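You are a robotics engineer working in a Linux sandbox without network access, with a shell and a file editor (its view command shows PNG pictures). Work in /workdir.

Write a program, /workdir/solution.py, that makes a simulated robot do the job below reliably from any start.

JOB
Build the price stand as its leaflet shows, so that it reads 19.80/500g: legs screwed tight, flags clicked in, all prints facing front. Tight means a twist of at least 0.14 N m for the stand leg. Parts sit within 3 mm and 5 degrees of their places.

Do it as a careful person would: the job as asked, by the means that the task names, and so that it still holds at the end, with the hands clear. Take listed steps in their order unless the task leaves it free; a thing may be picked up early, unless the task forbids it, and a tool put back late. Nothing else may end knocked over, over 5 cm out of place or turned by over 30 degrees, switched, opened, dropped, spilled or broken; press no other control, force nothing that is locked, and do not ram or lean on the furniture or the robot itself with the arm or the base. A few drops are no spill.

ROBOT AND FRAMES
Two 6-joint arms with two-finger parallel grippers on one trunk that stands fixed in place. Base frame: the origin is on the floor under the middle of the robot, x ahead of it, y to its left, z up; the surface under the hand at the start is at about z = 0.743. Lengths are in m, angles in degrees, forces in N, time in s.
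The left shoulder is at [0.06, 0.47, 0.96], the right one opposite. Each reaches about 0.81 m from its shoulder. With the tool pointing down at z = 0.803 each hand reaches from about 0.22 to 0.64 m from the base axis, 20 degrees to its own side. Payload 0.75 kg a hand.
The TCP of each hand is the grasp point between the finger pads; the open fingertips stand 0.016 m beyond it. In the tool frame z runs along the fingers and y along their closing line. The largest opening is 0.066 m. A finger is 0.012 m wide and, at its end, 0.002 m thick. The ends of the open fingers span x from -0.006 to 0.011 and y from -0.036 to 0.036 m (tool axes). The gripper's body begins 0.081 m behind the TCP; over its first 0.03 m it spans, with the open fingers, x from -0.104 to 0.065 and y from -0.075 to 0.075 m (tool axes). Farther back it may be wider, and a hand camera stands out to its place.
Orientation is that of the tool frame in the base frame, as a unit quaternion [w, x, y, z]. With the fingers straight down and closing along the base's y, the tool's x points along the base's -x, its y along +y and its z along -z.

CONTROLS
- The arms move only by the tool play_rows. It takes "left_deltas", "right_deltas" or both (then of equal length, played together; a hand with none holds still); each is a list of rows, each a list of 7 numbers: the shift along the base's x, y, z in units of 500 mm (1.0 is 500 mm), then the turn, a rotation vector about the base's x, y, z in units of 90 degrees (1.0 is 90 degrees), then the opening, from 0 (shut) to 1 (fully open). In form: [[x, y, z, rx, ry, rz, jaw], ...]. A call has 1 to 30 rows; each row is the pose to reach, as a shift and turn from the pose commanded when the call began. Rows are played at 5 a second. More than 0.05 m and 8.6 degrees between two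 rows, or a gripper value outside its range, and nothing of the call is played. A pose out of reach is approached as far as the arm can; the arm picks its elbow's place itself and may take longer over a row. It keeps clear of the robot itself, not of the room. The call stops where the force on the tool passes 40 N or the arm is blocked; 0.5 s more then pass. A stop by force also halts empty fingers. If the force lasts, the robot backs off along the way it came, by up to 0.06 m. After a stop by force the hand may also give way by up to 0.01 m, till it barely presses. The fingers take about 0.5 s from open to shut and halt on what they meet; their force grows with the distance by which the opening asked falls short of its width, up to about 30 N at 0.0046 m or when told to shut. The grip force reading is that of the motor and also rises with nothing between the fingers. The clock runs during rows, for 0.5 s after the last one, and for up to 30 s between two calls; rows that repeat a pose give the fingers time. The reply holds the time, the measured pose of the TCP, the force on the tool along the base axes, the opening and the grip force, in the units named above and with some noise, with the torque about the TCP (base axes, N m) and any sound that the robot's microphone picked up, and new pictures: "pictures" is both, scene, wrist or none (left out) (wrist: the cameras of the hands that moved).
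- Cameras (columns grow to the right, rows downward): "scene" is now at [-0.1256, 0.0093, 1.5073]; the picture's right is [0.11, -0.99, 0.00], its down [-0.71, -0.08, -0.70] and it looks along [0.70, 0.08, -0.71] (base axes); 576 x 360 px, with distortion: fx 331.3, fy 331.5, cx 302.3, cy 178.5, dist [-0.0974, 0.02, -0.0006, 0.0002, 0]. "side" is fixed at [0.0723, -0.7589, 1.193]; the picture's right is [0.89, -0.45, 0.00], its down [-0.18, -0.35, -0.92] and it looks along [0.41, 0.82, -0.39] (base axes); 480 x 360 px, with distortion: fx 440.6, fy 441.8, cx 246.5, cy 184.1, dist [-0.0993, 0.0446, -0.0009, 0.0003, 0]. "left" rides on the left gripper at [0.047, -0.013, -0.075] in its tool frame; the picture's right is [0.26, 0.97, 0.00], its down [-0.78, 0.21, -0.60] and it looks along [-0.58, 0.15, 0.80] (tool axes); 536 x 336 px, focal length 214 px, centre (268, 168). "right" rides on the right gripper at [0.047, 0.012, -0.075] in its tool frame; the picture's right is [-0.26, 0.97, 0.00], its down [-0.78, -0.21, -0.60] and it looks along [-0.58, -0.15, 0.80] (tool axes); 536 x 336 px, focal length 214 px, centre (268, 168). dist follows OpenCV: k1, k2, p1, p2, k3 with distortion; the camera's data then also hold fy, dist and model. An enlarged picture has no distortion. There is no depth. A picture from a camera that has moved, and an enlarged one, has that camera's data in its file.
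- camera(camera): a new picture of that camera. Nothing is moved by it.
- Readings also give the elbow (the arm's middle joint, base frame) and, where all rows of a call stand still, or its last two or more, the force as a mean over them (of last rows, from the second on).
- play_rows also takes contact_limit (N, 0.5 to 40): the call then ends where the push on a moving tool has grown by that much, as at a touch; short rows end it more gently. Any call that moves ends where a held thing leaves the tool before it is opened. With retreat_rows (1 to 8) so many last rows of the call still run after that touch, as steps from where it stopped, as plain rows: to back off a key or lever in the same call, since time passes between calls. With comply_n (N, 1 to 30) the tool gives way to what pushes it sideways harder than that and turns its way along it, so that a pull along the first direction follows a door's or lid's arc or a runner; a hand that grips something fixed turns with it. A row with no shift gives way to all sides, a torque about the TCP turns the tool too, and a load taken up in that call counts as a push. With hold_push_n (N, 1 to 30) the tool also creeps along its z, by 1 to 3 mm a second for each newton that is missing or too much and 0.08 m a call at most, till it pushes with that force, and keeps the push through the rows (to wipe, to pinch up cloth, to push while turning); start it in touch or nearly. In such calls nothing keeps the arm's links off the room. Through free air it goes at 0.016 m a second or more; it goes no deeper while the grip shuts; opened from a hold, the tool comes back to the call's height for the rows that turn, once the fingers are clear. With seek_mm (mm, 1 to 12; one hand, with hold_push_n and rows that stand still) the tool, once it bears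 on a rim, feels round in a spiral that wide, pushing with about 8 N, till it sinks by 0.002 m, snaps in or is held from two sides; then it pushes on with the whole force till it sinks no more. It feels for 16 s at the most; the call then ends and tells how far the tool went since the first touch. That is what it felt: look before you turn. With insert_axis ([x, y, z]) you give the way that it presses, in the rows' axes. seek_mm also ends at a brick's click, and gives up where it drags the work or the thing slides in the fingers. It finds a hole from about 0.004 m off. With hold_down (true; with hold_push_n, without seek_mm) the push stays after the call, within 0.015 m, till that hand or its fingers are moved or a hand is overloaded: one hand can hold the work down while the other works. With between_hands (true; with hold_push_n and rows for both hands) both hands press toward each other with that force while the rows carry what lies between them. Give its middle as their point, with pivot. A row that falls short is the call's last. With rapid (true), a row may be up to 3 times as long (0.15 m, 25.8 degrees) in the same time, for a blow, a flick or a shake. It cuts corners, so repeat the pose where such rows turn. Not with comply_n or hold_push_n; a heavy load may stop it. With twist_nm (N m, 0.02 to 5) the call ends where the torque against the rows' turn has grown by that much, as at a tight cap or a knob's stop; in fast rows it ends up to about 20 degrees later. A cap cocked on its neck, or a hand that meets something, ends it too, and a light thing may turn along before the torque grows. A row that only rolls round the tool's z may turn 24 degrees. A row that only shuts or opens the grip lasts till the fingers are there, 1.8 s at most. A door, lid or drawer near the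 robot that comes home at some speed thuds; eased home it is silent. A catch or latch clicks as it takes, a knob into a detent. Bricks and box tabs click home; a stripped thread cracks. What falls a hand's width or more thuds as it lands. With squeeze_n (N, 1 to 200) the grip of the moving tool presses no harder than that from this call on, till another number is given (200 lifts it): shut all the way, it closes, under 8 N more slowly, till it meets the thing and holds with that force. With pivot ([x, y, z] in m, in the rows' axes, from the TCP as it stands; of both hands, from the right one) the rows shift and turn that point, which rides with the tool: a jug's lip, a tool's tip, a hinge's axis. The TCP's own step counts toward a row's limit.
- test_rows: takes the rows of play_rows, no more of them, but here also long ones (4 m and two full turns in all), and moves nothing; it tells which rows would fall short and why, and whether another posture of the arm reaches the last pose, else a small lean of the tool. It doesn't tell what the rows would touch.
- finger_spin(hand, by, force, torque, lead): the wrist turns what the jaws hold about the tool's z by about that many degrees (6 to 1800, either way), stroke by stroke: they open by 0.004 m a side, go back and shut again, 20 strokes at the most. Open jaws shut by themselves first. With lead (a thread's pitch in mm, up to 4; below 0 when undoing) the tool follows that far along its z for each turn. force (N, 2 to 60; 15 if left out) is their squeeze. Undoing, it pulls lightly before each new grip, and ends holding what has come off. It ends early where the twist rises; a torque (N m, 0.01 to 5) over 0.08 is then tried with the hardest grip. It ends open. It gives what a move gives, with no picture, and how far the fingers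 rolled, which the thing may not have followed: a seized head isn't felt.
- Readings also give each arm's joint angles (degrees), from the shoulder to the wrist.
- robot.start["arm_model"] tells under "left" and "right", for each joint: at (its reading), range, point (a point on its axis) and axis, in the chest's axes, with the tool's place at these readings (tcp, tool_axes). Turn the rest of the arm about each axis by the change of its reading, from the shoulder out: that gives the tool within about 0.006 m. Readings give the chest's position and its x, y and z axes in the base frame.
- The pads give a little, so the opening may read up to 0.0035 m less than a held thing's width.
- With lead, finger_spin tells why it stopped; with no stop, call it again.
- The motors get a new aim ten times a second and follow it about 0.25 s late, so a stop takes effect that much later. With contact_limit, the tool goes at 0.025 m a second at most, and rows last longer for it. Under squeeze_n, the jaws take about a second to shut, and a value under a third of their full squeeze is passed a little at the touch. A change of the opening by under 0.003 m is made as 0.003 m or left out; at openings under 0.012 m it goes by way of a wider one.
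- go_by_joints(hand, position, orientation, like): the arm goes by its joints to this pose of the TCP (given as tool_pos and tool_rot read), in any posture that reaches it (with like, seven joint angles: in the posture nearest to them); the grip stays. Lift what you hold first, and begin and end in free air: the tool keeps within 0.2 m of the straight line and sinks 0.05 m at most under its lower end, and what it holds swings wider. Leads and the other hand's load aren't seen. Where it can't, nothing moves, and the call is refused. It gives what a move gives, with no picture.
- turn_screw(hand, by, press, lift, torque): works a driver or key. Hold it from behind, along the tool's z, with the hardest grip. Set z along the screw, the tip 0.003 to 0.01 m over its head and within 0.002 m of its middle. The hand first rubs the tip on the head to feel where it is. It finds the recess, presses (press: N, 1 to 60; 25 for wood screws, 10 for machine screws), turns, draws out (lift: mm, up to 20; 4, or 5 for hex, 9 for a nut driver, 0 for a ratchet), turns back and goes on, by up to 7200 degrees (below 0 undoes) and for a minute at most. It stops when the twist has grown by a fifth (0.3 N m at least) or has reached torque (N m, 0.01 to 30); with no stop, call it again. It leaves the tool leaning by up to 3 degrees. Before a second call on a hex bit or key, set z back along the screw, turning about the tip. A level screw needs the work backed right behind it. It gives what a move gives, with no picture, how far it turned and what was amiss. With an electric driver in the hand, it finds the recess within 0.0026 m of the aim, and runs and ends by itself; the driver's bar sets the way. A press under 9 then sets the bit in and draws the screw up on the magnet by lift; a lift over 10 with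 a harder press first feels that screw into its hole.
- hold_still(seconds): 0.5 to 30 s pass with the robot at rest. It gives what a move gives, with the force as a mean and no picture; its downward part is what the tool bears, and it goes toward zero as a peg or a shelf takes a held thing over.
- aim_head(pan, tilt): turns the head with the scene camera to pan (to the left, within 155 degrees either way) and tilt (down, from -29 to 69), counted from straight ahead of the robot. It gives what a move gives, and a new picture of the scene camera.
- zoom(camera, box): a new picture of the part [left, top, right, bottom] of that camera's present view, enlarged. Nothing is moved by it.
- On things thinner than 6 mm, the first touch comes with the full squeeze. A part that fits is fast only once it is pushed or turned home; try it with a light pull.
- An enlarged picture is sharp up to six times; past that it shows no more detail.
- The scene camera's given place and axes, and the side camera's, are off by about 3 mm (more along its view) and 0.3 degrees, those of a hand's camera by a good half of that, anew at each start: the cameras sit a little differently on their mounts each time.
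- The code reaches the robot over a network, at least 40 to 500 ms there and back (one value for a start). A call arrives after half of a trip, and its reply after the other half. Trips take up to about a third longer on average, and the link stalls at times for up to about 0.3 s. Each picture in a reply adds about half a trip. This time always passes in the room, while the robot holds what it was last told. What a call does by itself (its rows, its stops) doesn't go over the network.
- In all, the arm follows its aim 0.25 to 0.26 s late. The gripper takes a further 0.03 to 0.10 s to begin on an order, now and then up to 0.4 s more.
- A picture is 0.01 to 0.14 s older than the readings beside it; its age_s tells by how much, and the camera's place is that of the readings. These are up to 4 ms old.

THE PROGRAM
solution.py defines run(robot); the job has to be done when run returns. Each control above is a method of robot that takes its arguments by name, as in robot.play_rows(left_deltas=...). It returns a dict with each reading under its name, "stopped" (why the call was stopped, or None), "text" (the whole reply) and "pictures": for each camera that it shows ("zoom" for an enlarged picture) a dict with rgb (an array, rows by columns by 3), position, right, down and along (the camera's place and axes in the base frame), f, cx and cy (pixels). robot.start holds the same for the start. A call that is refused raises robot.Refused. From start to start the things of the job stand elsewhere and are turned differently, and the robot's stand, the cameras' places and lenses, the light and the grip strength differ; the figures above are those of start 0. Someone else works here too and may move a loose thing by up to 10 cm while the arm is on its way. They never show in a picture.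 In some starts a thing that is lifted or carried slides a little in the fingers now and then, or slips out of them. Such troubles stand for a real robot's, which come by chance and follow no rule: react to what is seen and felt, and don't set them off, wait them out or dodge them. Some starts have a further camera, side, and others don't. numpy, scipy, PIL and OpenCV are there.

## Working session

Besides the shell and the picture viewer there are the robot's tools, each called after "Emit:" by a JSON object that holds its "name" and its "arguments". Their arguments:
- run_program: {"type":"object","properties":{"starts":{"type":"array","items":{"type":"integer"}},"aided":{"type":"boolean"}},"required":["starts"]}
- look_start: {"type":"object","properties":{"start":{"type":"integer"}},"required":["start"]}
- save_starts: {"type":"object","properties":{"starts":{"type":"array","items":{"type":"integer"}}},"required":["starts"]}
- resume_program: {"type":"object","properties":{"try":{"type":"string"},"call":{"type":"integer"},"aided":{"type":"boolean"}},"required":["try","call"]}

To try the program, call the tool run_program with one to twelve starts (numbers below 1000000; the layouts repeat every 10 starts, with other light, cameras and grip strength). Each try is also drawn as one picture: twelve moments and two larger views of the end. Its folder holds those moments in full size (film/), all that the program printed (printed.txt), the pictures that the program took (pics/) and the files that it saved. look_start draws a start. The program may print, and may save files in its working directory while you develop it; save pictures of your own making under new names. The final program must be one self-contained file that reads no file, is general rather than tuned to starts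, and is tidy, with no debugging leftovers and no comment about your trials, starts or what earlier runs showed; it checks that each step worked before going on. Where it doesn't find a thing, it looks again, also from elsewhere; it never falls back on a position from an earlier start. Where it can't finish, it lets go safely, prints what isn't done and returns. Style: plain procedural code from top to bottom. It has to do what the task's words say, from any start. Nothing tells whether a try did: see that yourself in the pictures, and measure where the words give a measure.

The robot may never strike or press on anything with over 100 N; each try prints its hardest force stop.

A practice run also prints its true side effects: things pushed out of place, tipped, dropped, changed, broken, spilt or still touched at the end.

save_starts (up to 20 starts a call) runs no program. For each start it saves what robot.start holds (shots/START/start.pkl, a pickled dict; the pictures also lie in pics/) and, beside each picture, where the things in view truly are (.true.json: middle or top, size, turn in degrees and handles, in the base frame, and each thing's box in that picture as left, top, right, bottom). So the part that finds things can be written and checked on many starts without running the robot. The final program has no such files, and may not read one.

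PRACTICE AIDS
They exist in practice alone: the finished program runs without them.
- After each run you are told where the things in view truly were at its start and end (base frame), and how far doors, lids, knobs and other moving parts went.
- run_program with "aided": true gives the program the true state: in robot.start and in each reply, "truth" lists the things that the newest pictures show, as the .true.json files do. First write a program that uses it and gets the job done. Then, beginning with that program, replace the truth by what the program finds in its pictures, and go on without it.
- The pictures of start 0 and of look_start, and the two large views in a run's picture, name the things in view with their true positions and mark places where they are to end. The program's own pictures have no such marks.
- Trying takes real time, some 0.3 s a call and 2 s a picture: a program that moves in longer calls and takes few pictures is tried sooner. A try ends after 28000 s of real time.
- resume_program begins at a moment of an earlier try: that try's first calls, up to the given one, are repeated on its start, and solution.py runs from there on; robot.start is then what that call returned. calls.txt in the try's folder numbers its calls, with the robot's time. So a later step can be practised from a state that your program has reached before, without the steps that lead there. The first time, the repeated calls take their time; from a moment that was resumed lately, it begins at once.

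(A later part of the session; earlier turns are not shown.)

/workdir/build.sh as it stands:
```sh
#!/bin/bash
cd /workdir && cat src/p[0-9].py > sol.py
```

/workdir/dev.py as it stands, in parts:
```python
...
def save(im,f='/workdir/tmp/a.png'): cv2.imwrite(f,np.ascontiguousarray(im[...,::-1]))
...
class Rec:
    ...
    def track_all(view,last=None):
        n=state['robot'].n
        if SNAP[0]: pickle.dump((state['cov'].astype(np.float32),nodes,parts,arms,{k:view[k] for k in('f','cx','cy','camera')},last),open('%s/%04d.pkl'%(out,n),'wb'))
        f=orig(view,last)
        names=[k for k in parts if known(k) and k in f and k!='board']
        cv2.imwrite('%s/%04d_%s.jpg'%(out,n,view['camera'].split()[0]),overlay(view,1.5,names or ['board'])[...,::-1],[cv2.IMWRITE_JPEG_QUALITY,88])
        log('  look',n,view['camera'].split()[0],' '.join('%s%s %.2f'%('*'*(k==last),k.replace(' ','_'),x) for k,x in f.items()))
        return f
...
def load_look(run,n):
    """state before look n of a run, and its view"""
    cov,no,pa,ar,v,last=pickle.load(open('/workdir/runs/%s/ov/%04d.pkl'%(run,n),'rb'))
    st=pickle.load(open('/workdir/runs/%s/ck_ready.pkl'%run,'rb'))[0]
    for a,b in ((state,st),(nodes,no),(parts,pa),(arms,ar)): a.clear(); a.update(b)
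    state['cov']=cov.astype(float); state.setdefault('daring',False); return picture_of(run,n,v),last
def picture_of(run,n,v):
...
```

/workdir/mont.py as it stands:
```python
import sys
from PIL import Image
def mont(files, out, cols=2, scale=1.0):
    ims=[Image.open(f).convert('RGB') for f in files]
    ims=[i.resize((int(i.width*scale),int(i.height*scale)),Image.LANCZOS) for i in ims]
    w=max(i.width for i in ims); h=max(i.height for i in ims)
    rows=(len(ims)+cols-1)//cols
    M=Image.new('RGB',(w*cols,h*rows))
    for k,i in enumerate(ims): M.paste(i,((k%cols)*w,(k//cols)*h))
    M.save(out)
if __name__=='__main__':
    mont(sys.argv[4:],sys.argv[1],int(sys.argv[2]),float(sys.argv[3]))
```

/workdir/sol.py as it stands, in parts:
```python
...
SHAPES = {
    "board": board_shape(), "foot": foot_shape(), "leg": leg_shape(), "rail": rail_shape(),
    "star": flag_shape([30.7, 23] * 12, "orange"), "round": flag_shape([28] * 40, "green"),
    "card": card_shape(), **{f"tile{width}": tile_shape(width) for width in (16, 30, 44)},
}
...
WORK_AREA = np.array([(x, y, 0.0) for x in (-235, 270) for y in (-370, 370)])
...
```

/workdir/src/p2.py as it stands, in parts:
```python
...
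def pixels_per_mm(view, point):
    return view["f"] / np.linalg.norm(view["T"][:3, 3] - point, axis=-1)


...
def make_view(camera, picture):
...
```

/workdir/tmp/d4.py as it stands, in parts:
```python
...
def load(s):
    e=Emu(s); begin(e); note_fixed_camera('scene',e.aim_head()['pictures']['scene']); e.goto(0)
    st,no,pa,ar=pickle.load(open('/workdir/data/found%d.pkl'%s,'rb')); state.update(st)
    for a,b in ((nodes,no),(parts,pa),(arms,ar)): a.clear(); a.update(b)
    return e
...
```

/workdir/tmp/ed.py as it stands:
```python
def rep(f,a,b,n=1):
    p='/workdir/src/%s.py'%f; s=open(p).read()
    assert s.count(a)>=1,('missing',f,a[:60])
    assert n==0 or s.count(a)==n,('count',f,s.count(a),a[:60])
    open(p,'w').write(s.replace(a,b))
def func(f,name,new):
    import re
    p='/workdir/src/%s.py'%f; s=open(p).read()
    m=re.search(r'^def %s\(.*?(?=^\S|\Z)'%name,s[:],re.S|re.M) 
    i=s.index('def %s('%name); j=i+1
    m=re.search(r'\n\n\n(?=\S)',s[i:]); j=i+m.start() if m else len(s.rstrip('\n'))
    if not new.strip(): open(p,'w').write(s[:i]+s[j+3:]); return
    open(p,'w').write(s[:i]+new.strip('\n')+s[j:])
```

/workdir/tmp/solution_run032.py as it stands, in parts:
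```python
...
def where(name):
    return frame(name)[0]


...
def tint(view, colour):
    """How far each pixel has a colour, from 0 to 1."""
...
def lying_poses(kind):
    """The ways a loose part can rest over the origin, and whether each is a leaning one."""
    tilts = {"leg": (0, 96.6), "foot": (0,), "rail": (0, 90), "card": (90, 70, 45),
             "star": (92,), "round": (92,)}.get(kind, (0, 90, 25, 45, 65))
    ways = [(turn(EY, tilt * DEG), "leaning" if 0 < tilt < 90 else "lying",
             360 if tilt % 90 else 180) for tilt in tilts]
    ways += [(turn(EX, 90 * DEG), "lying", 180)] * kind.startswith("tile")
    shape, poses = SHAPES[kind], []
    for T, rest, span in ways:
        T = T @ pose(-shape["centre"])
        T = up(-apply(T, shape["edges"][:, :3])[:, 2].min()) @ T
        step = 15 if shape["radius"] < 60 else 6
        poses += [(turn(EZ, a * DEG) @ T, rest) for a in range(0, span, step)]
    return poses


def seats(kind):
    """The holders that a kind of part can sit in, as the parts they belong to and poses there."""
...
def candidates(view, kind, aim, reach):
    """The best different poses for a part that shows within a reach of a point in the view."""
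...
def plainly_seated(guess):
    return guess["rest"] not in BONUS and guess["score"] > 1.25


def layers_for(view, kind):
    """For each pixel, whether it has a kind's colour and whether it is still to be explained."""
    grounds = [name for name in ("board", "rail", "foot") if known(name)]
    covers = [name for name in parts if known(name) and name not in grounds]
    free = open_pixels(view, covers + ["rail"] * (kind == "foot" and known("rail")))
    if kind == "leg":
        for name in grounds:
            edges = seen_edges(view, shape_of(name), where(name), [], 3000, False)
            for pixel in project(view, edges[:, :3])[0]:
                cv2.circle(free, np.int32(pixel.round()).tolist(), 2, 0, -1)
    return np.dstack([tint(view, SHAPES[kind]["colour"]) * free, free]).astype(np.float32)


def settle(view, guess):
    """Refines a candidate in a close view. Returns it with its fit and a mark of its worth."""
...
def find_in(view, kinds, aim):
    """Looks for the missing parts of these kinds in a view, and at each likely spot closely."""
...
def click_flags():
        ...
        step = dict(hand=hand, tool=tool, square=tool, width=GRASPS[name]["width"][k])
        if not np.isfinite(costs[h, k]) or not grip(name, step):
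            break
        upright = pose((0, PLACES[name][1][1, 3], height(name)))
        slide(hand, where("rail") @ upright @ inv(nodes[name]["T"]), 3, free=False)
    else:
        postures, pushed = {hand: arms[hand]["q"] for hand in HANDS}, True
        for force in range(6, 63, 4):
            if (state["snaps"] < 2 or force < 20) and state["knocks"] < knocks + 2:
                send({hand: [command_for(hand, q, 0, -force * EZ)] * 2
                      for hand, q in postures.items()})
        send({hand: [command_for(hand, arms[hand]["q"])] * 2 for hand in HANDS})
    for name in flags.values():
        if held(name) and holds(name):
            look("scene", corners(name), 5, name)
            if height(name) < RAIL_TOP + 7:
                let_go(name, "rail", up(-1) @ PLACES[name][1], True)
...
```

```bash
cd /workdir && ls runs/039_start171/pics | sort -n | awk 'NR>=60 && NR<=130' | grep png | tr '\n' ' '; sed -n 66,148p src/p6.py
```

```text
897_zoom.png 900_zoom.png 901_zoom.png 902_zoom.png 904_zoom.png 905_zoom.png 907_zoom.png 908_zoom.png 910_zoom.png 911_zoom.png 914_zoom.png 915_zoom.png 921_zoom.png 922_zoom.png 923_zoom.png 924_zoom.png 926_zoom.png 927_zoom.png 930_zoom.png 934_zoom.png 937_zoom.png 940_zoom.png 941_zoom.png 942_zoom.png 945_zoom.png 947_zoom.png 950_zoom.png 952_zoom.png 953_zoom.png 954_zoom.png 955_zoom.png 957_zoom.png 958_zoom.png 962_zoom.png 963_zoom.png 966_zoom.png     for x in (-90, 90):
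        for y in (-140, 140):
            track(snap("scene", box_round("scene", round_about(np.array([x, y, 0]), 130))), "board")
    return True


def look_from(point, directions, distance=290):
    """Takes a free hand's camera to where it sees a point clear of its fingers."""
    options, boxes = [], obstacles()
    for hand in (hand for hand in HANDS if not arms[hand]["held"]):
        for k, direction in enumerate(unit(np.array(directions, float))):
            across = unit(np.cross(direction, (0.3, 1, 0.1)))
            axes = np.c_[across, np.cross(across, direction), -direction]
            eye = pose(point + distance * direction, axes)
            eyes = eye @ turn(EZ, np.arange(0, 360, 15) * DEG) @ turn(EX, -14 * DEG)
            tools = eyes @ inv(nodes[hand + " camera"]["T"])
            q = joints_at(hand, tools)
            fine = joint_room(q) > 3 * DEG
            if fine.any():
                room = clearance(hand, q[fine], tool_balls(hand, 10), boxes, False)
                effort = np.abs(q[fine] - arms[hand]["q"]).sum(1) / 8
                cost = k + effort - SIDE[hand] * point[1] / 200
                options += [(c, hand, T) for c, T, r in zip(cost, tools[fine], room) if r > 25]
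    for _, hand, T in sorted(options, key=lambda option: option[0])[:4]:
        make_room(hand)
        arms[hand]["jaw"] = 0.0
        if travel(hand, T):
            return hand + " camera"
    return None


def all_in_place():
    """Looks over the board and its loose parts with the head, and marks those that have gone."""
    view = snap("scene", box_round("scene", WORK_AREA))
    fit = track(view, "board")
    if fit and fit["count"] > 100 and fit["support"] < 0.5:
        state["search"] = True
        return False
    for name in [name for name in parts if known(name) and not held(name)
                 and (parent_of(name) == "board" or name == "rail")]:
        still = np.diag((0.3 * SLIDING) ** 2)
        fit = fit_edges([view], printed_shape(name), where(name), middle(name), still,
                        screens(name))
        if fit and fit["support"] < 0.7:
            if look("scene", corners(name), 5, name).get(name, 1) < 0.5:
                lose(name)
    return not state["search"]


def lose(name):
    """Notes that a part is not where it was thought to be, and has to be looked for."""
    if held(name):
        arms[parent_of(name)]["held"] = None
        drop_part(name)
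    else:
        parts[name]["lost"] = True
    state["search"] = True


def survey(least=0):
    """Looks for all missing parts: with the head, and then with the hands from other places."""
    for hand in HANDS:
        park(hand)
    fit = track(snap("scene", box_round("scene", WORK_AREA)), "board")
    if not fit or fit["support"] < 0.6:
        find_board(inv(where("base"))[:3, 3])
    all_in_place()
    views = [("scene", WORK_AREA.mean(0), WORK_AREA)] * any(map(missing, COUNTS))
    for k in range(len(VANTAGES) + 1):
        for camera, point, region in views:
            view = snap(camera, box_round(camera, region))
            track_all(view)
            for kinds in SEARCH_ORDER:
                find_in(view, kinds, point)
        if k == len(VANTAGES) or (k >= least and not any(map(missing, COUNTS))):
            break
        point = np.array(VANTAGES[k][0], float)
        camera = look_from(point, VANTAGES[k][1])
        views = [(camera, point, round_about(point, 170))] * bool(camera)
    state["search"] = False


# ---------------------------------------------------------------------------- taking and putting
```

```bash
cd /workdir && python3 mont.py tmp/m.png 3 0.8 runs/039_start171/pics/{900,901,902,904,905,907}_zoom.png
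```

```text
(no output)
```

View /workdir/tmp/m.png

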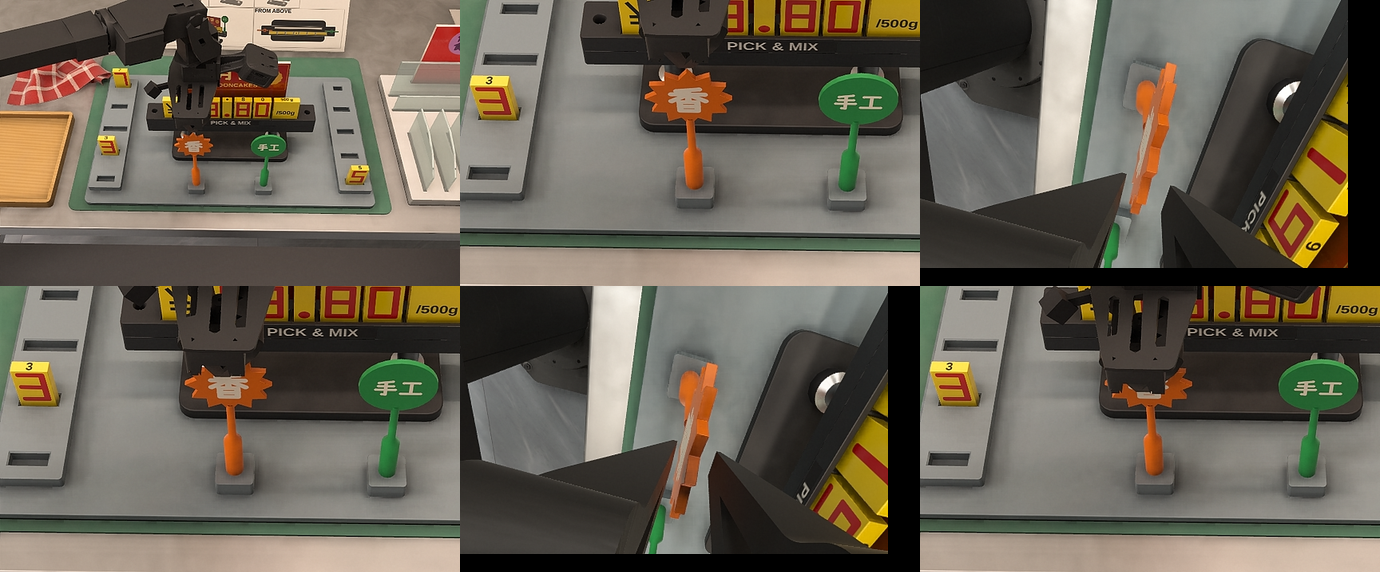

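```bash
cd /workdir && python3 mont.py tmp/m.png 3 0.8 runs/039_start171/pics/{921,922,923,924,926,927}_zoom.png
```

```text
(no output)
```

View /workdir/tmp/m.png

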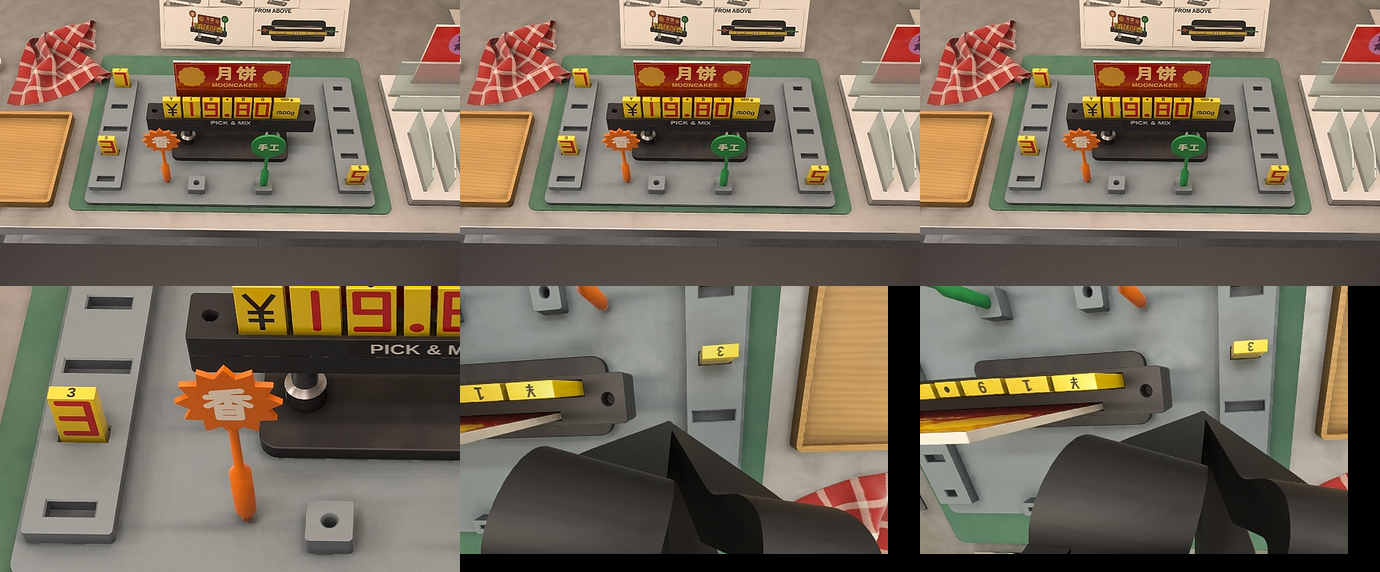

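```bash
cd /workdir && cp -r src tmp/src_ctx11a && cd tmp && python3 - <<'EOF'
from ed import *
rep('p5','''    tilts = {"leg": (0, 96.6), "foot": (0,), "rail": (0, 90), "card": (90, 70, 45),
             "star": (92,), "round": (92,)}.get(kind, (0, 90, 25, 45, 65))
''','''    flag = (0, 92, 25, 55, 85)
    tilts = {"leg": (0, 96.6), "foot": (0,), "rail": (0, 90), "card": (0, 90, 20, 45, 70),
             "star": flag, "round": flag}.get(kind, (0, 90, 25, 45, 65))
''')
rep('p6','state["knocks"] < knocks + 2:','state["knocks"] < knocks + 3:')
EOF
cd .. && ./build.sh && cat tmp/d7.py && for s in 30 35 38; do ./py tmp/d7.py $s 2>&1 | tail -4 | cut -c1-200; done
```

```text
from emu import *
import os; os.makedirs('/workdir/tmp/w',exist_ok=True); os.chdir('/workdir/tmp/w')
hook_views(); SNAP[0]=False
_ad=sol.adopt
def adopt(v,f): AD.append('%s/%s %.2f/%.2f/%.2f'%(f['kind'],f['rest'][:3],f['fit']['support'],f['outline'],f['mark'])); _ad(v,f)
AD=[]; sol.adopt=adopt
for s in [int(a) for a in sys.argv[1:]]:
    open('log.txt','w'); t0=time.time(); e=Emu(s); begin(e); state['lens']['scene']=e.start['pictures']['scene']; state['search']=False
    add_node('base','board',np.eye(4))
    assert all(calibrate_mount(h) for h in HANDS)
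    e.goto(0); assert find_board(np.array([450.,0,750]))
    for x in ():
        for y in (-140,140): look('scene',round_about(np.array([x,y,0]),130))
    for k in range(len(e.D['shots'])):
        cam=e.goto(k); v=snap(cam,box_round(cam,WORK_AREA)); f=sol.track_all(v); print(cam,{k:round(x,2) for k,x in f.items() if x<0.75},end=' ')
        for kinds in SEARCH_ORDER: find_in(v,kinds,np.array([(0,0,0),(0,200,0),(0,-200,0),(190,0,0)][k],float))
        print('missing',[k for k in COUNTS if missing(k)],'weak',[a for a in AD if float(a.split('/')[-2])<1.05 or float(a.split('/')[-1])<1.45]); AD.clear()
    tp=truth_parts(s); print(s,' '.join('%s:%d/%d/%d'%(t,np.linalg.norm(middle(n)-tp[t][1][:3,3]),angle(inv(tp[t][1])@where(n))/DEG,best_reading(n)[2]) for t in TILES for n in [tile_named(t)] if n),'%.0fs'%(time.time()-t0))
    pickle.dump((dict(cov=state['cov'],lens=state['lens']),nodes,parts,arms),open('/workdir/data/found%d.pkl'%s,'wb'))
left camera {'card': np.float64(0.72)} missing ['tile30'] weak []
right camera {} missing ['tile30'] weak []
left camera {} missing [] weak []
30 yuan:0/0/25 one:0/0/3 nine:0/1/8 point:0/0/16 eight:0/0/1 zero:1/1/5 weight:0/0/6 three:0/0/12 five:0/0/12 seven:0/0/23 43s
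left camera {'leg 0': np.float64(0.6)} missing [] weak []
right camera {'tile30 5': np.float64(0.61)} missing [] weak []
right camera {} missing [] weak []
35 yuan:0/0/2 one:6/11/1 nine:6/174/0 point:0/0/16 eight:0/0/10 zero:0/1/4 weight:0/0/6 three:0/0/12 five:0/0/12 seven:0/0/22 45s
left camera {'leg 0': np.float64(0.71)} missing [] weak []
right camera {} missing [] weak []
left camera {} missing [] weak []
38 yuan:0/0/5 one:0/0/3 nine:0/0/1 point:0/0/14 eight:0/0/5 zero:0/17/22 weight:0/0/7 three:0/0/12 five:0/0/12 seven:0/0/24 44s
```

Emit:
{"name": "resume_program", "arguments": {"try": "037_start171", "call": 783}}

```text
start 171: the program ran to its end; ended at 1182 s after 82 calls; force stops 0; side effects: price star on the floor; picture: runs/040_start171/film.png
truly, at the start (base frame, m): tile rail middle [0.535, -0.01, 0.768], turned -90.0 degrees; yuan tile middle [0.414, -0.189, 0.779], turned 123.0 degrees; number one tile middle [0.659, 0.212, 0.748], turned -84.0 degrees; number nine tile middle [0.527, -0.188, 0.779], turned -118.0 degrees; point tile middle [0.571, -0.235, 0.78], turned -90.0 degrees; number eight tile middle [0.471, 0.267, 0.771], turned -22.0 degrees; number zero tile middle [0.308, -0.139, 0.779], turned -67.0 degrees; weight tile middle [0.455, 0.215, 0.78], turned -90.0 degrees; red name card middle [0.595, -0.01, 0.814], turned -90.0 degrees; stand leg middle [0.359, 0.123, 0.762], turned -84.0 degrees; stand leg middle [0.369, -0.157, 0.762], turned -70.0 degrees; orange star flag middle [0.33, 0.05, 0.832], turned -90.0 degrees; green round flag middle [0.33, -0.07, 0.831], turned -90.0 degrees; number three tile middle [0.397, 0.215, 0.78], turned -90.0 degrees; number five tile middle [0.339, -0.235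, 0.78], turned -90.0 degrees; stand foot middle [0.43, -0.01, 0.763], turned -90.0 degrees
truly, at the end (base frame, m): tile rail middle [0.431, -0.01, 0.83], turned -90.0 degrees; yuan tile middle [0.422, 0.092, 0.861], turned -90.0 degrees; number one tile middle [0.422, 0.058, 0.861], turned -90.0 degrees; number nine tile middle [0.422, 0.024, 0.861], turned -90.0 degrees; point tile middle [0.422, -0.003, 0.861], turned -90.0 degrees; number eight tile middle [0.422, -0.03, 0.861], turned -90.0 degrees; number zero tile middle [0.422, -0.064, 0.861], turned -90.0 degrees; weight tile middle [0.422, -0.105, 0.861], turned -90.0 degrees; red name card middle [0.442, -0.01, 0.895], turned -90.0 degrees; stand leg middle [0.431, 0.07, 0.795], turned 29.0 degrees; stand leg middle [0.43, -0.09, 0.795], turned -95.0 degrees; orange star flag middle [0.34, 0.258, 0.006], turned -109.0 degrees; green round flag middle [0.33, -0.07, 0.831], turned -90.0 degrees; clear divider middle [0.39, -0.436, 0.79], turned 0.0 degrees; clear divider middle [0.39, -0.398, 0.79], turned 0.0 degrees; clear divider middle [0.39, -0.474, 0.79], turned 0.0 degrees
```

```bash
cd /workdir && awk '/@@ DROP/,/XXXX/' runs/040_start171/log.txt | grep -v "^   part" | cut -c1-190 | head -40; cat runs/040_start171/printed.txt; tail -5 runs/040_start171/calls.txt; ls runs/040_start171/pics | sort -n | grep png | tail -8
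```

```text
@@ DROP star
   TEXT 853 heard: thud, thud, thud, thud
  move 853 left 5 miss [ 1.  -0.1 -1.4] open 29.9 [-110.1  116.2  112.5    0.5   -0.3    0.1] inhand [   3.5   -0.3  127.3 -126.9 -127.3    0.2] trim [-1.1  0.4  0.1] 
## 854 t=1164 lose star
## 854 t=1164 survey
  move 855 left 13 miss [ 0.9 -1.  -0.2] open 0.0  trim [0. 0. 0.] 
  look 858 scene board 0.96 rail 0.77 foot 0.99 card 0.75 round 0.91 leg_1 0.93 tile44 1.00 tile30_0 0.89 tile30_1 0.81 tile30_2 0.99 tile30_3 0.99 tile30_4 0.99 tile30_5 0.87 tile30_6 0.98 
### 859 t=1168 adopt {kind=star rest=leaning mark=1.32}
## 859 survey -> None cpu 1
## 859 t=1168 plan star [-23.8 136.   98.2  -0.1  -0.5  -0.2]
## 859 plan -> {hand=left tool=[-27.1 380.2  81.5 104.6 108.3  44.4] width=5 cost=2.12 target=[-23.8 136.   98.2  -0.1  -0.5  -0.2] final=True} cpu 0
## 859 t=1168 grip star {hand=left tool=[-27.1 380.2  81.5 104.6 108.3  44.4] width=5 cost=2.12 target=[-23.8 136.   98.2  -0.1  -0.5  -0.2] final=True} <function carry_out.<locals>.<lambda>
  move 860 left 16 miss [-1.8 -0.2 -0.2] open 14.0  trim [0. 0. 0.] 
  look 862 scene board 0.91 tile30_0 0.96 tile30_5 0.83 *star 0.79
  look 863 left board 0.90 *star 0.88
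  move 864 left 1 miss [-2.1  0.  -1.2] open 14.0  trim [1.  0.2 0.1] 
## 864 grip -> False cpu 0
## 864 t=1177 plan star [-23.8 136.   98.2  -0.1  -0.5  -0.2]
## 864 plan -> None cpu 0
## 864 t=1177 clear_way star star
### 864 t=1177 plan star [-23.8 136.   98.2  -0.1  -0.5  -0.2] [round]
### 864 plan -> None cpu 0
## 864 clear_way -> False cpu 0
## 864 t=1177 plan star [-23.8 136.   98.2  -0.1  -0.5  -0.2]
## 864 plan -> None cpu 0
## 864 t=1177 clear_way star star
### 864 t=1177 plan star [-23.8 136.   98.2  -0.1  -0.5  -0.2] [round]
### 864 plan -> None cpu 0
## 864 clear_way -> False cpu 0
## 864 t=1177 plan star [-23.8 136.   98.2  -0.1  -0.5  -0.2]
## 864 plan -> None cpu 0
## 864 t=1177 clear_way star star
### 864 t=1177 plan star [-23.8 136.   98.2  -0.1  -0.5  -0.2] [round]
### 864 plan -> None cpu 0
## 864 clear_way -> False cpu 0
## 864 t=1177 plan star [-23.8 136.   98.2  -0.1  -0.5  -0.2]
## 864 plan -> None cpu 0
## 864 t=1177 clear_way star star
### 864 t=1177 plan star [-23.8 136.   98.2  -0.1  -0.5  -0.2] [round]
### 864 plan -> None cpu 0
861 1174.6 s zoom
862 1174.8 s zoom
863 1175.0 s zoom
864 1176.8 s play_rows
865 1181.5 s play_rows
908_zoom.png
914_zoom.png
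915_zoom.png
916_zoom.png
917_zoom.png
919_zoom.png
920_zoom.png
921_zoom.png
```

View /workdir/runs/040_start171/film.png

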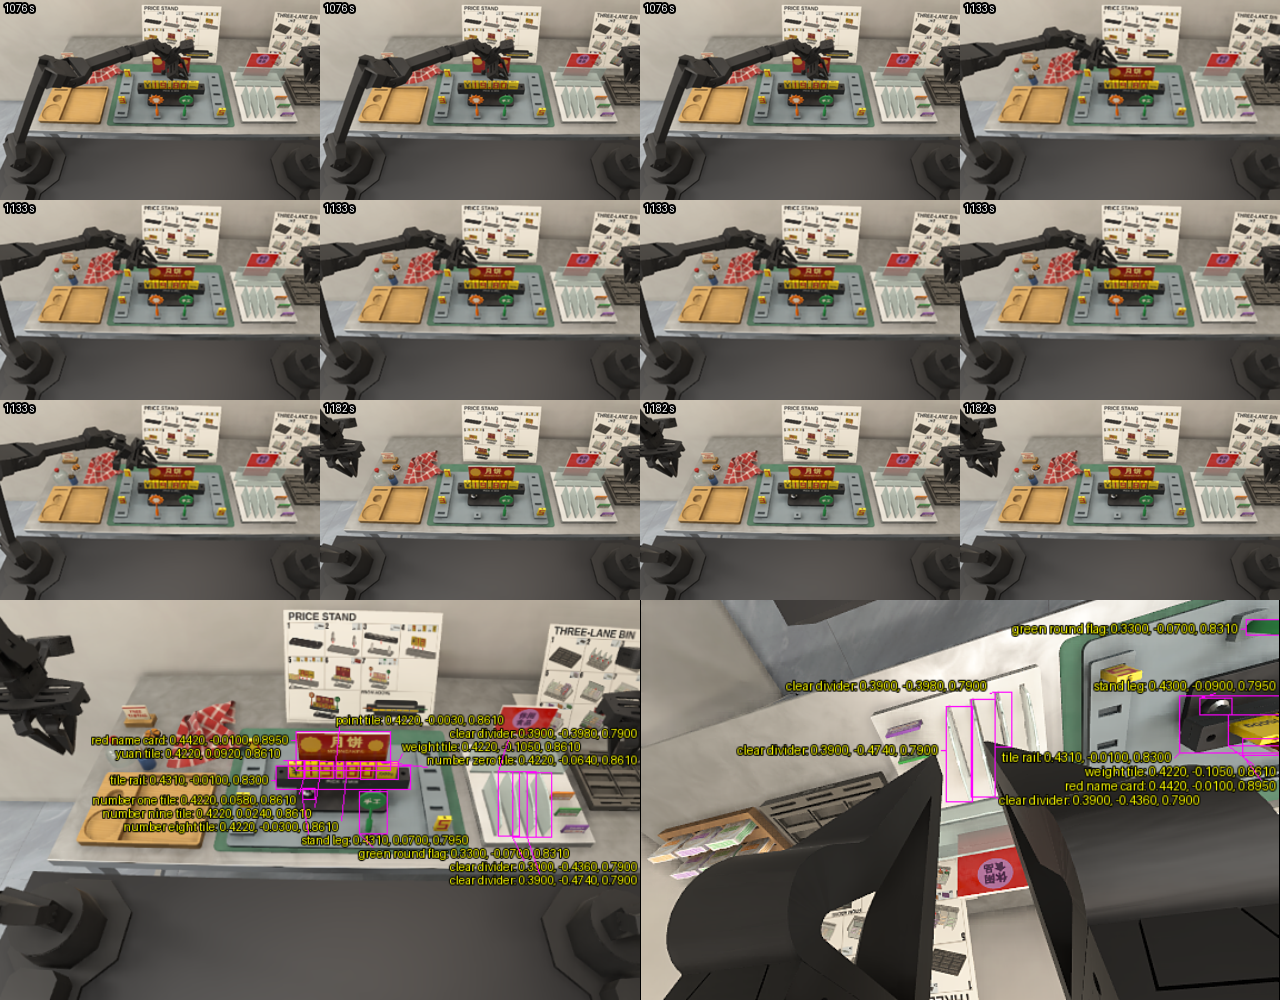

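```bash
cd /workdir && cat runs/02[5-8]_*/log.txt runs/03[3-9]_*/log.txt | grep -o 'adopt {kind=[a-z0-9]* rest=[a-z]* mark=[0-9.]*' | sed 's/adopt {kind=//;s/rest=//;s/mark=//' | python3 -c "
import sys,collections,numpy as np
d=collections.defaultdict(list)
for l in sys.stdin:
    k,r,m=l.split(); d[k,r].append(float(m))
for k,v in sorted(d.items()): print(k,len(v),'min %.2f p5 %.2f med %.2f'%(min(v),np.percentile(v,5),np.median(v)))
"
```

```text
('card', 'board') 48 min 1.27 p5 1.32 med 1.57
('foot', 'lying') 49 min 1.43 p5 1.65 med 1.77
('leg', 'lying') 100 min 1.26 p5 1.31 med 1.48
('rail', 'lying') 51 min 1.37 p5 1.67 med 1.78
('round', 'board') 48 min 1.78 p5 1.81 med 1.96
('round', 'lying') 1 min 1.30 p5 1.30 med 1.30
('star', 'board') 49 min 1.75 p5 1.78 med 1.90
('star', 'rail') 5 min 1.65 p5 1.66 med 1.70
('tile16', 'board') 48 min 1.66 p5 1.74 med 1.85
('tile16', 'leaning') 1 min 1.49 p5 1.49 med 1.49
('tile16', 'lying') 2 min 1.31 p5 1.31 med 1.33
('tile30', 'board') 147 min 1.45 p5 1.59 med 1.81
('tile30', 'leaning') 34 min 1.25 p5 1.27 med 1.67
('tile30', 'lying') 242 min 1.25 p5 1.44 med 1.85
('tile30', 'rail') 2 min 1.62 p5 1.63 med 1.68
('tile44', 'board') 48 min 1.68 p5 1.72 med 1.85
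('tile44', 'leaning') 3 min 1.56 p5 1.56 med 1.58
('tile44', 'lying') 10 min 1.26 p5 1.27 med 1.45
```

```bash
cd /workdir && grep -H "adopt {kind=round rest=lying" runs/0*/log.txt | cut -c1-120; for f in runs/02[7-8]_*/log.txt runs/03[37]_*/log.txt; do echo -n "$(echo $f | cut -d/ -f2 | cut -c10-):$(grep -m1 'adopt {kind=card' $f | awk '{print $2"@"$7}' | sed 's/mark=//;s/}//') "; done; echo; grep -n "SEARCH_ORDER\|VANTAGES" -A3 src/p6.py | head -14; sed -n '/^def printed_shape/,/^def [a-oq-z]/p' src/p2.py src/p5.py | head -30
```

```text
runs/025_start128/log.txt:### 1192 t=1698 adopt {kind=round rest=lying mark=1.30}
137:18@1.67 139:18@1.56 140:18@1.56 141:18@1.61 142:18@1.60 143:18@1.56 146:18@1.54 148:18@1.65 144:18@1.37 145:18@1.59 149:18@1.62 150:18@1.56 153:18@1.62 156:18@1.58 158:18@1.58 168:18@1.58 161:18@1.57 162:18@1.53 163:18@1.54 164:18@1.59 165:18@1.56 166:18@1.63 169:18@1.59 178:18@1.30 167:18@1.60 170:18@1.60 171:18@1.63 173:18@1.50 175:18@1.38 176:18@1.52 188:18@1.67 198:18@1.38 
3:SEARCH_ORDER = (["card"], ["star"], ["round"], ["rail"], ["foot"], ["tile44", "tile30", "tile16"],
4-                ["leg"])
5-# Points for a hand's camera to look at, each with the directions to look from.
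6:VANTAGES = (((0, 170, 0), ((-0.1, 0.1, 1), (-0.4, 0.3, 1))),
7-            ((0, -170, 0), ((-0.1, -0.1, 1), (-0.4, -0.3, 1))),
8-            ((190, 0, 0), ((0.1, 0.3, 1), (0, 0.6, 1), (0, 0, 1), (-0.2, 0.9, 1))),
9-            ((190, 0, 0), ((0.1, -0.3, 1), (0, -0.6, 1), (-0.2, -0.9, 1))),
--
134:    for k in range(len(VANTAGES) + 1):
135-        for camera, point, region in views:
136-            view = snap(camera, box_round(camera, region))
137-            track_all(view)
138:            for kinds in SEARCH_ORDER:
139-                find_in(view, kinds, point)
def printed_shape(name):
    """The shape of a part; that of a tile that has been read takes in the edges of its print."""
    shape = shape_of(name)
    if name.startswith("tile"):
        tile, flip, lead = best_reading(name)
        if lead > 4:
            ink = (INK[tile].reshape(-1, 3) @ flip[:3, :3]).reshape(-1, 12)
            shape = dict(shape, edges=np.vstack([shape["edges"], ink]))
    return shape


def face_costs(view, name, face, height):
```

```bash
cd /workdir && ls runs/033_start178/ov | head -8 | tr '\n' ' '; ls runs/033_start178/pics | sort -n | grep png | head -24 | tr '\n' ' '; sed -n '/^def load_look/,/^def /p' dev.py | head -20; sed -n '/^def hook_views/,/^def [a-gi-z]/p' dev.py | head -30; head -12 runs/033_start178/log.txt | cut -c1-160
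```

```text
0017.pkl 0017_scene.jpg 0037.pkl 0037_left.jpg 0040.pkl 0040_right.jpg 0044.pkl 0044_scene.jpg 000_left.png 000_right.png 000_scene.png 000_side.png 003_zoom.png 007_zoom.png 011_scene.png 012_zoom.png 013_zoom.png 014_zoom.png 015_zoom.png 016_zoom.png 017_zoom.png 019_zoom.png 020_zoom.png 021_zoom.png 022_zoom.png 023_zoom.png 025_zoom.png 026_zoom.png 027_zoom.png 029_zoom.png 030_zoom.png 031_zoom.png def load_look(run,n):
    """state before look n of a run, and its view"""
    cov,no,pa,ar,v,last=pickle.load(open('/workdir/runs/%s/ov/%04d.pkl'%(run,n),'rb'))
    st=pickle.load(open('/workdir/runs/%s/ck_ready.pkl'%run,'rb'))[0]
    for a,b in ((state,st),(nodes,no),(parts,pa),(arms,ar)): a.clear(); a.update(b)
    state['cov']=cov.astype(float); state.setdefault('daring',False); return picture_of(run,n,v),last
def picture_of(run,n,v):
def hook_views(out='ov'):
    import os; os.makedirs(out,exist_ok=True); orig=sol.track_all
    def track_all(view,last=None):
        n=state['robot'].n
        if SNAP[0]: pickle.dump((state['cov'].astype(np.float32),nodes,parts,arms,{k:view[k] for k in('f','cx','cy','camera')},last),open('%s/%04d.pkl'%(out,n),'wb'))
        f=orig(view,last)
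        names=[k for k in parts if known(k) and k in f and k!='board']
        cv2.imwrite('%s/%04d_%s.jpg'%(out,n,view['camera'].split()[0]),overlay(view,1.5,names or ['board'])[...,::-1],[cv2.IMWRITE_JPEG_QUALITY,88])
        log('  look',n,view['camera'].split()[0],' '.join('%s%s %.2f'%('*'*(k==last),k.replace(' ','_'),x) for k,x in f.items()))
        return f
    sol.track_all=track_all
def log(*a):
  move 7 left 8 miss [-1.7 -0.  -0.5] open 66.0  trim [0. 0. 0.] 
  move 8 right 9 miss [ 0.1 -1.   2.6] open 66.0  trim [0. 0. 0.] 
# 14 t=16 survey
  look 17 scene board 0.81
## 18 t=16 adopt {kind=card rest=board mark=1.30}
## 19 t=16 adopt {kind=star rest=board mark=1.91}
## 20 t=16 adopt {kind=round rest=board mark=1.95}
## 21 t=16 adopt {kind=rail rest=lying mark=1.78}
## 22 t=16 adopt {kind=foot rest=lying mark=1.65}
## 23 t=16 adopt {kind=tile16 rest=board mark=1.74}
## 24 t=16 adopt {kind=tile30 rest=board mark=1.59}
## 25 t=16 adopt {kind=tile44 rest=board mark=1.83}
```

```bash
cd /workdir && sed -n '/^def picture_of/,/^def /p' dev.py | head -12; cat > tmp/q8.py <<'EOF'
import sys; sys.path.insert(0,'/workdir')
from dev import *
from PIL import Image
ims=[]
for run in sys.argv[1:]:
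    v,_=load_look(run,17); sol.track_all(v)
    j=json.load(open('/workdir/runs/%s/pics/020_zoom.json'%run))
    close=picture_of(run,18,dict(f=j.get('f') or j['fx'],cx=j['cx'],cy=j['cy'],camera='scene'))
    g=dict(kind='card',T=where('board')@sol.seats('card')[0][1],rest='board',score=1)
    r=sol.settle(close,g); print(run,'support %.2f outline %.2f mark %.2f count %d'%(r['fit']['support'],r['outline'],r['mark'],r['fit']['count']), r['fit']['T'][:3,3])
    t=sol.tint(close,'red'); ims.append(np.vstack([close['rgb'].astype(np.uint8),np.uint8(np.dstack([t]*3)*255)]))
Image.fromarray(np.hstack(ims)).resize((1440,int(1440*ims[0].shape[0]/ims[0].shape[1]/len(ims)))).save('/workdir/tmp/m.png')
EOF
./py tmp/q8.py 033_start178 037_start175 037_start171
```

```text
def picture_of(run,n,v):
    best=None
    for f in glob.glob('/workdir/runs/%s/pics/*_zoom.json'%run):
        k=int(f.split('/')[-1].split('_')[0])
        if n<=k<n+150:
            j=json.load(open(f))
            if abs(j['f']-v['f'])+abs(j['cx']-v['cx'])+abs(j['cy']-v['cy'])<0.3 and (best is None or k<best[0]): best=(k,f)
    return make_view(v['camera'],dict(v,rgb=cv2.imread(best[1][:-4]+'png')[...,::-1].copy()))
033_start178 support 0.74 outline 0.54 mark 1.21 count 369 [139.84  -0.16   0.94]
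037_start175 support 0.84 outline 0.67 mark 1.37 count 423 [140.35   0.04   0.95]Traceback (most recent call last):
  File "/workdir/tmp/q8.py", line 10, in <module>
    r=sol.settle(close,g); print(run,'support %.2f outline %.2f mark %.2f count %d'%(r['fit']['support'],r['outline'],r['mark'],r['fit']['count']), r['fit']['T'][:3,3])
                                                                                     ~^^^^^^^
TypeError: 'NoneType' object is not subscriptable
```

```bash
cd /workdir && ./py tmp/q8.py 033_start178 037_start175 037_start198
```

```text
033_start178 support 0.74 outline 0.54 mark 1.21 count 369 [139.84  -0.16   0.94]
037_start175 support 0.84 outline 0.67 mark 1.37 count 423 [140.35   0.04   0.95]
037_start198 support 0.86 outline 0.65 mark 1.38 count 421 [140.36  -0.14   0.95]
```

View /workdir/tmp/m.png

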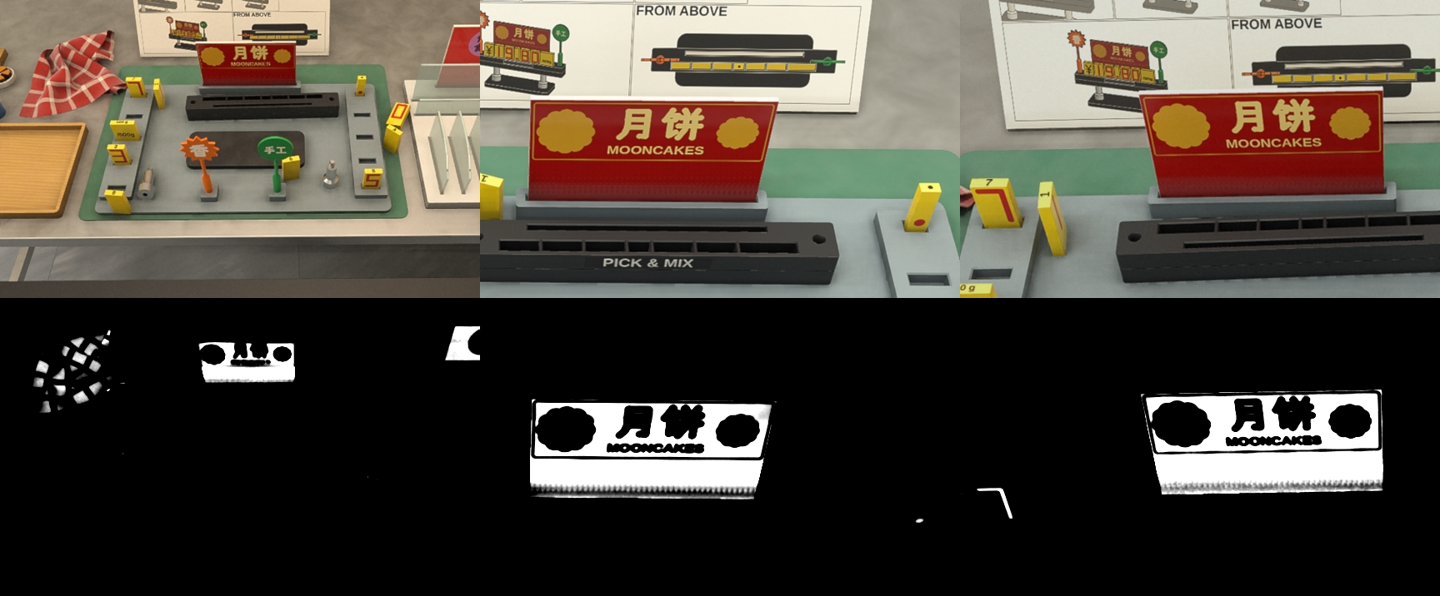

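```bash
cd /workdir && cat > tmp/q9.py <<'EOF'
import sys; sys.path.insert(0,'/workdir')
from dev import *
out={}
for d in sorted(glob.glob('/workdir/runs/02[8]_*')+glob.glob('/workdir/runs/03[37]_*')):
    run=d.split('/')[-1]; n=int(sorted(glob.glob(d+'/ov/*.pkl'))[0][-8:-4])
    v,_=load_look(run,n); sol.track_all(v); row=[]
    for kind in ('card','star','round'):
        c=sol.candidates(v,kind,WORK_AREA.mean(0),1000)
        c.sort(key=lambda g:-g['score']-sol.plainly_seated(g))
        far=[g for g in c if np.linalg.norm(g['heart']-c[0]['heart'])>120]
        row.append('%s %s %.2f (else %s)'%(kind,c[0]['rest'][:3],c[0]['score'],'%.2f'%far[0]['score'] if far else '-'))
    print(run[9:],' | '.join(row))
EOF
time ./py tmp/q9.py
```

```text
144 card lea 1.08 (else 0.65) | star boa 1.53 (else 0.76) | round boa 1.79 (else 0.82)
145 card lea 1.05 (else 0.74) | star boa 1.57 (else 0.83) | round boa 1.82 (else 0.86)
149 card lea 1.11 (else 0.58) | star boa 1.58 (else 0.67) | round boa 1.83 (else 0.86)
150 card lea 1.07 (else 0.85) | star boa 1.58 (else 0.76) | round boa 1.76 (else 0.62)
153 card lea 1.11 (else 0.89) | star boa 1.62 (else 0.62) | round boa 1.85 (else 0.83)
156 card boa 1.14 (else 0.68) | star boa 1.62 (else 0.52) | round boa 1.86 (else 0.81)
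158 card lea 1.08 (else 0.87) | star boa 1.56 (else 0.93) | round boa 1.78 (else 0.97)
168 card boa 1.07 (else 0.85) | star boa 1.57 (else 0.91) | round boa 1.68 (else 0.87)
161 card lea 1.13 (else 0.99) | star boa 1.61 (else 0.72) | round boa 1.70 (else 0.61)
162 card lea 1.07 (else 0.72) | star boa 1.55 (else 0.71) | round boa 1.81 (else 0.80)
163 card lea 1.08 (else 0.59) | star boa 1.59 (else 0.75) | round boa 1.79 (else 0.80)
164 card lea 1.18 (else 0.83) | star boa 1.55 (else 0.54) | round boa 1.84 (else 0.89)
165 card lea 1.21 (else 0.64) | star boa 1.59 (else 0.76) | round boa 1.79 (else 0.79)
166 card lea 1.20 (else 0.74) | star boa 1.63 (else 0.61) | round boa 1.81 (else 0.78)
169 card lea 1.09 (else 0.58) | star boa 1.57 (else 0.67) | round boa 1.83 (else 0.89)
178 card lea 1.04 (else 0.89) | star boa 1.56 (else 1.07) | round boa 1.69 (else 0.79)
167 card lea 1.14 (else 0.90) | star boa 1.59 (else 0.93) | round boa 1.80 (else 1.09)
170 card lea 1.17 (else 0.68) | star boa 1.59 (else 0.56) | round boa 1.85 (else 0.78)
171 card lea 1.23 (else 1.13) | star boa 1.63 (else 0.63) | round boa 1.82 (else 0.77)
173 card boa 1.08 (else 0.70) | star boa 1.55 (else 0.60) | round boa 1.82 (else 0.81)
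175 card lea 1.03 (else 0.84) | star boa 1.56 (else 0.77) | round boa 1.80 (else 0.88)
176 card lea 1.13 (else 0.54) | star boa 1.61 (else 0.78) | round boa 1.76 (else 0.70)
188 card boa 1.26 (else 0.93) | star boa 1.58 (else 0.64) | round boa 1.80 (else 0.94)
198 card lea 1.05 (else 0.86) | star boa 1.51 (else 0.92) | round boa 1.79 (else 0.90)
real	1m11.724s
user	1m9.781s
sys	0m3.138s
```

```bash
cd /workdir && cd tmp && python3 - <<'EOF'
from ed import *
rep('p5','''    return np.dstack([tint(view, SHAPES[kind]["colour"]) * free, free]).astype(np.float32)
''','''    colour = tint(view, SHAPES[kind]["colour"]).astype(np.float32)
    if kind == "card":
        over_print = np.ones((2 * int(6 * pixels_per_mm(view, np.zeros(3))) + 1,) * 2, np.uint8)
        colour = cv2.morphologyEx(colour, cv2.MORPH_CLOSE, over_print)
    return np.dstack([colour * free, free]).astype(np.float32)
''')
EOF
cd .. && grep -n "def pixels_per_mm" -A4 src/p2.py && cat > tmp/q9.py <<'EOF'
import sys; sys.path.insert(0,'/workdir')
from dev import *
class Stop(Exception): pass
for d in sorted(glob.glob('/workdir/runs/02[8]_*')+glob.glob('/workdir/runs/03[37]_*')):
    run=d.split('/')[-1]; n=int(sorted(glob.glob(d+'/ov/*.pkl'))[0][-8:-4])
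    v,_=load_look(run,n); sol.track_all(v); row=[]
    fs=sorted(glob.glob(d+'/pics/0[0-4]?_zoom.json')); js=[json.load(open(f)) for f in fs]
    k=max(i for i,j in enumerate(js[:14]) if abs(j['f']-v['f'])+abs(j['cx']-v['cx'])+abs(j['cy']-v['cy'])<0.3 and i+1<len(js) and js[i+1]['f']>1.5*j['f'])
    for i,kind in enumerate(('card','star','round')):
        j=js[k+1+i]
        sol.snap=lambda cam,box: make_view('scene',dict(f=j['f'],cx=j['cx'],cy=j['cy'],camera='scene',rgb=cv2.imread(fs[k+1+i][:-4]+'png')[...,::-1].copy()))
        c=sol.candidates(v,kind,WORK_AREA.mean(0),1000); c.sort(key=lambda g:-g['score']-sol.plainly_seated(g))
        def adopt(view,b): row.append('%s %s %.2f -> %s s%.2f o%.2f m%.2f'%(kind,c[0]['rest'][:3],c[0]['score'],b['rest'][:3],b['fit']['support'],b['outline'],b['mark'])); raise Stop
        sol.adopt=adopt
        try: sol.find_in(v,[kind],WORK_AREA.mean(0)); row.append(kind+' NONE')
        except Stop: pass
    print(run[9:],' | '.join(row))
EOF
time ./py tmp/q9.py
```

```text
308:def pixels_per_mm(view, point):
309-    return view["f"] / np.linalg.norm(view["T"][:3, 3] - point, axis=-1)
310-
311-
312-def in_frame(view, pixels, border=4):
144 card lea 1.12 -> boa s0.78 o0.90 m1.43 | star boa 1.53 -> boa s0.93 o1.52 m1.90 | round boa 1.79 -> boa s0.94 o1.67 m1.98
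145 card lea 1.08 -> boa s0.99 o0.92 m1.65 | star boa 1.57 -> boa s0.94 o1.58 m1.93 | round boa 1.82 -> boa s0.93 o1.63 m1.95
149 card lea 1.14 -> boa s1.00 o0.95 m1.67 | star boa 1.58 -> boa s0.94 o1.56 m1.91 | round boa 1.83 -> boa s0.95 o1.63 m1.96
150 card lea 1.08 -> boa s0.99 o0.83 m1.60 | star boa 1.58 -> boa s0.94 o1.54 m1.92 | round boa 1.76 -> boa s0.95 o1.64 m1.97
153 card lea 1.12 -> boa s1.00 o0.97 m1.68 | star boa 1.62 -> boa s0.95 o1.58 m1.94 | round boa 1.85 -> boa s0.97 o1.65 m1.99
156 card boa 1.16 -> boa s0.97 o0.91 m1.63 | star boa 1.62 -> boa s0.95 o1.58 m1.94 | round boa 1.86 -> boa s0.95 o1.71 m2.01
158 card lyi 1.12 -> boa s1.00 o0.88 m1.64 | star boa 1.56 -> boa s0.96 o1.55 m1.94 | round boa 1.78 -> boa s0.95 o1.59 m1.95
168 card lyi 1.10 -> boa s1.00 o0.88 m1.64 | star boa 1.57 -> boa s0.94 o1.55 m1.92 | round boa 1.68 -> boa s0.95 o1.59 m1.94
161 card lea 1.14 -> boa s0.99 o0.88 m1.63 | star boa 1.61 -> boa s0.97 o1.60 m1.96 | round boa 1.70 -> boa s0.96 o1.64 m1.98
162 card lea 1.10 -> boa s0.98 o0.83 m1.60 | star boa 1.55 -> boa s0.94 o1.52 m1.90 | round boa 1.81 -> boa s0.94 o1.69 m1.98
163 card lea 1.11 -> boa s1.00 o0.80 m1.59 | star boa 1.59 -> boa s0.95 o1.43 m1.87 | round boa 1.79 -> boa s0.95 o1.63 m1.96
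164 card lea 1.18 -> boa s0.99 o0.92 m1.65 | star boa 1.55 -> boa s0.92 o1.49 m1.87 | round boa 1.84 -> boa s0.96 o1.64 m1.98
165 card lea 1.22 -> boa s0.98 o0.90 m1.63 | star boa 1.59 -> boa s0.95 o1.56 m1.93 | round boa 1.79 -> boa s0.95 o1.61 m1.96
166 card lea 1.24 -> boa s0.98 o0.97 m1.67 | star boa 1.63 -> boa s0.96 o1.58 m1.95 | round boa 1.81 -> boa s0.98 o1.63 m1.99
169 card lea 1.13 -> boa s1.00 o0.89 m1.64 | star boa 1.57 -> boa s0.93 o1.52 m1.89 | round boa 1.83 -> boa s0.94 o1.64 m1.96
178 card lea 1.04 -> boa s0.77 o0.74 m1.34 | star boa 1.56 -> boa s0.93 o1.55 m1.91 | round boa 1.69 -> boa s0.95 o1.60 m1.95
167 card lyi 1.23 -> boa s0.99 o0.92 m1.65 | star boa 1.59 -> boa s0.95 o1.57 m1.93 | round boa 1.80 -> boa s0.93 o1.65 m1.95
170 card lea 1.18 -> boa s0.99 o0.93 m1.66 | star boa 1.59 -> boa s0.94 o1.57 m1.93 | round boa 1.85 -> boa s0.96 o1.71 m2.02
171 card lea 1.25 -> boa s0.99 o0.95 m1.67 | star boa 1.63 -> boa s0.96 o1.59 m1.95 | round boa 1.82 -> boa s0.94 o1.64 m1.96
173 card lea 1.09 -> boa s0.96 o0.80 m1.56 | star boa 1.55 -> boa s0.94 o1.55 m1.91 | round boa 1.82 -> boa s0.94 o1.66 m1.97
175 card lea 1.06 -> boa s0.84 o0.73 m1.41 | star boa 1.56 -> boa s0.95 o1.56 m1.93 | round boa 1.80 -> boa s0.96 o1.62 m1.97
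176 card lea 1.13 -> boa s0.98 o0.81 m1.58 | star boa 1.61 -> boa s0.95 o1.58 m1.94 | round boa 1.76 -> boa s0.96 o1.59 m1.96
188 card boa 1.27 -> boa s1.00 o1.02 m1.71 | star boa 1.58 -> boa s0.94 o1.58 m1.93 | round boa 1.80 -> boa s0.95 o1.59 m1.95
198 card lea 1.05 -> boa s0.86 o0.75 m1.43 | star boa 1.51 -> boa s0.94 o1.52 m1.90 | round boa 1.79 -> boa s0.95 o1.60 m1.95
real	3m11.493s
user	3m12.600s
sys	0m6.385s
```

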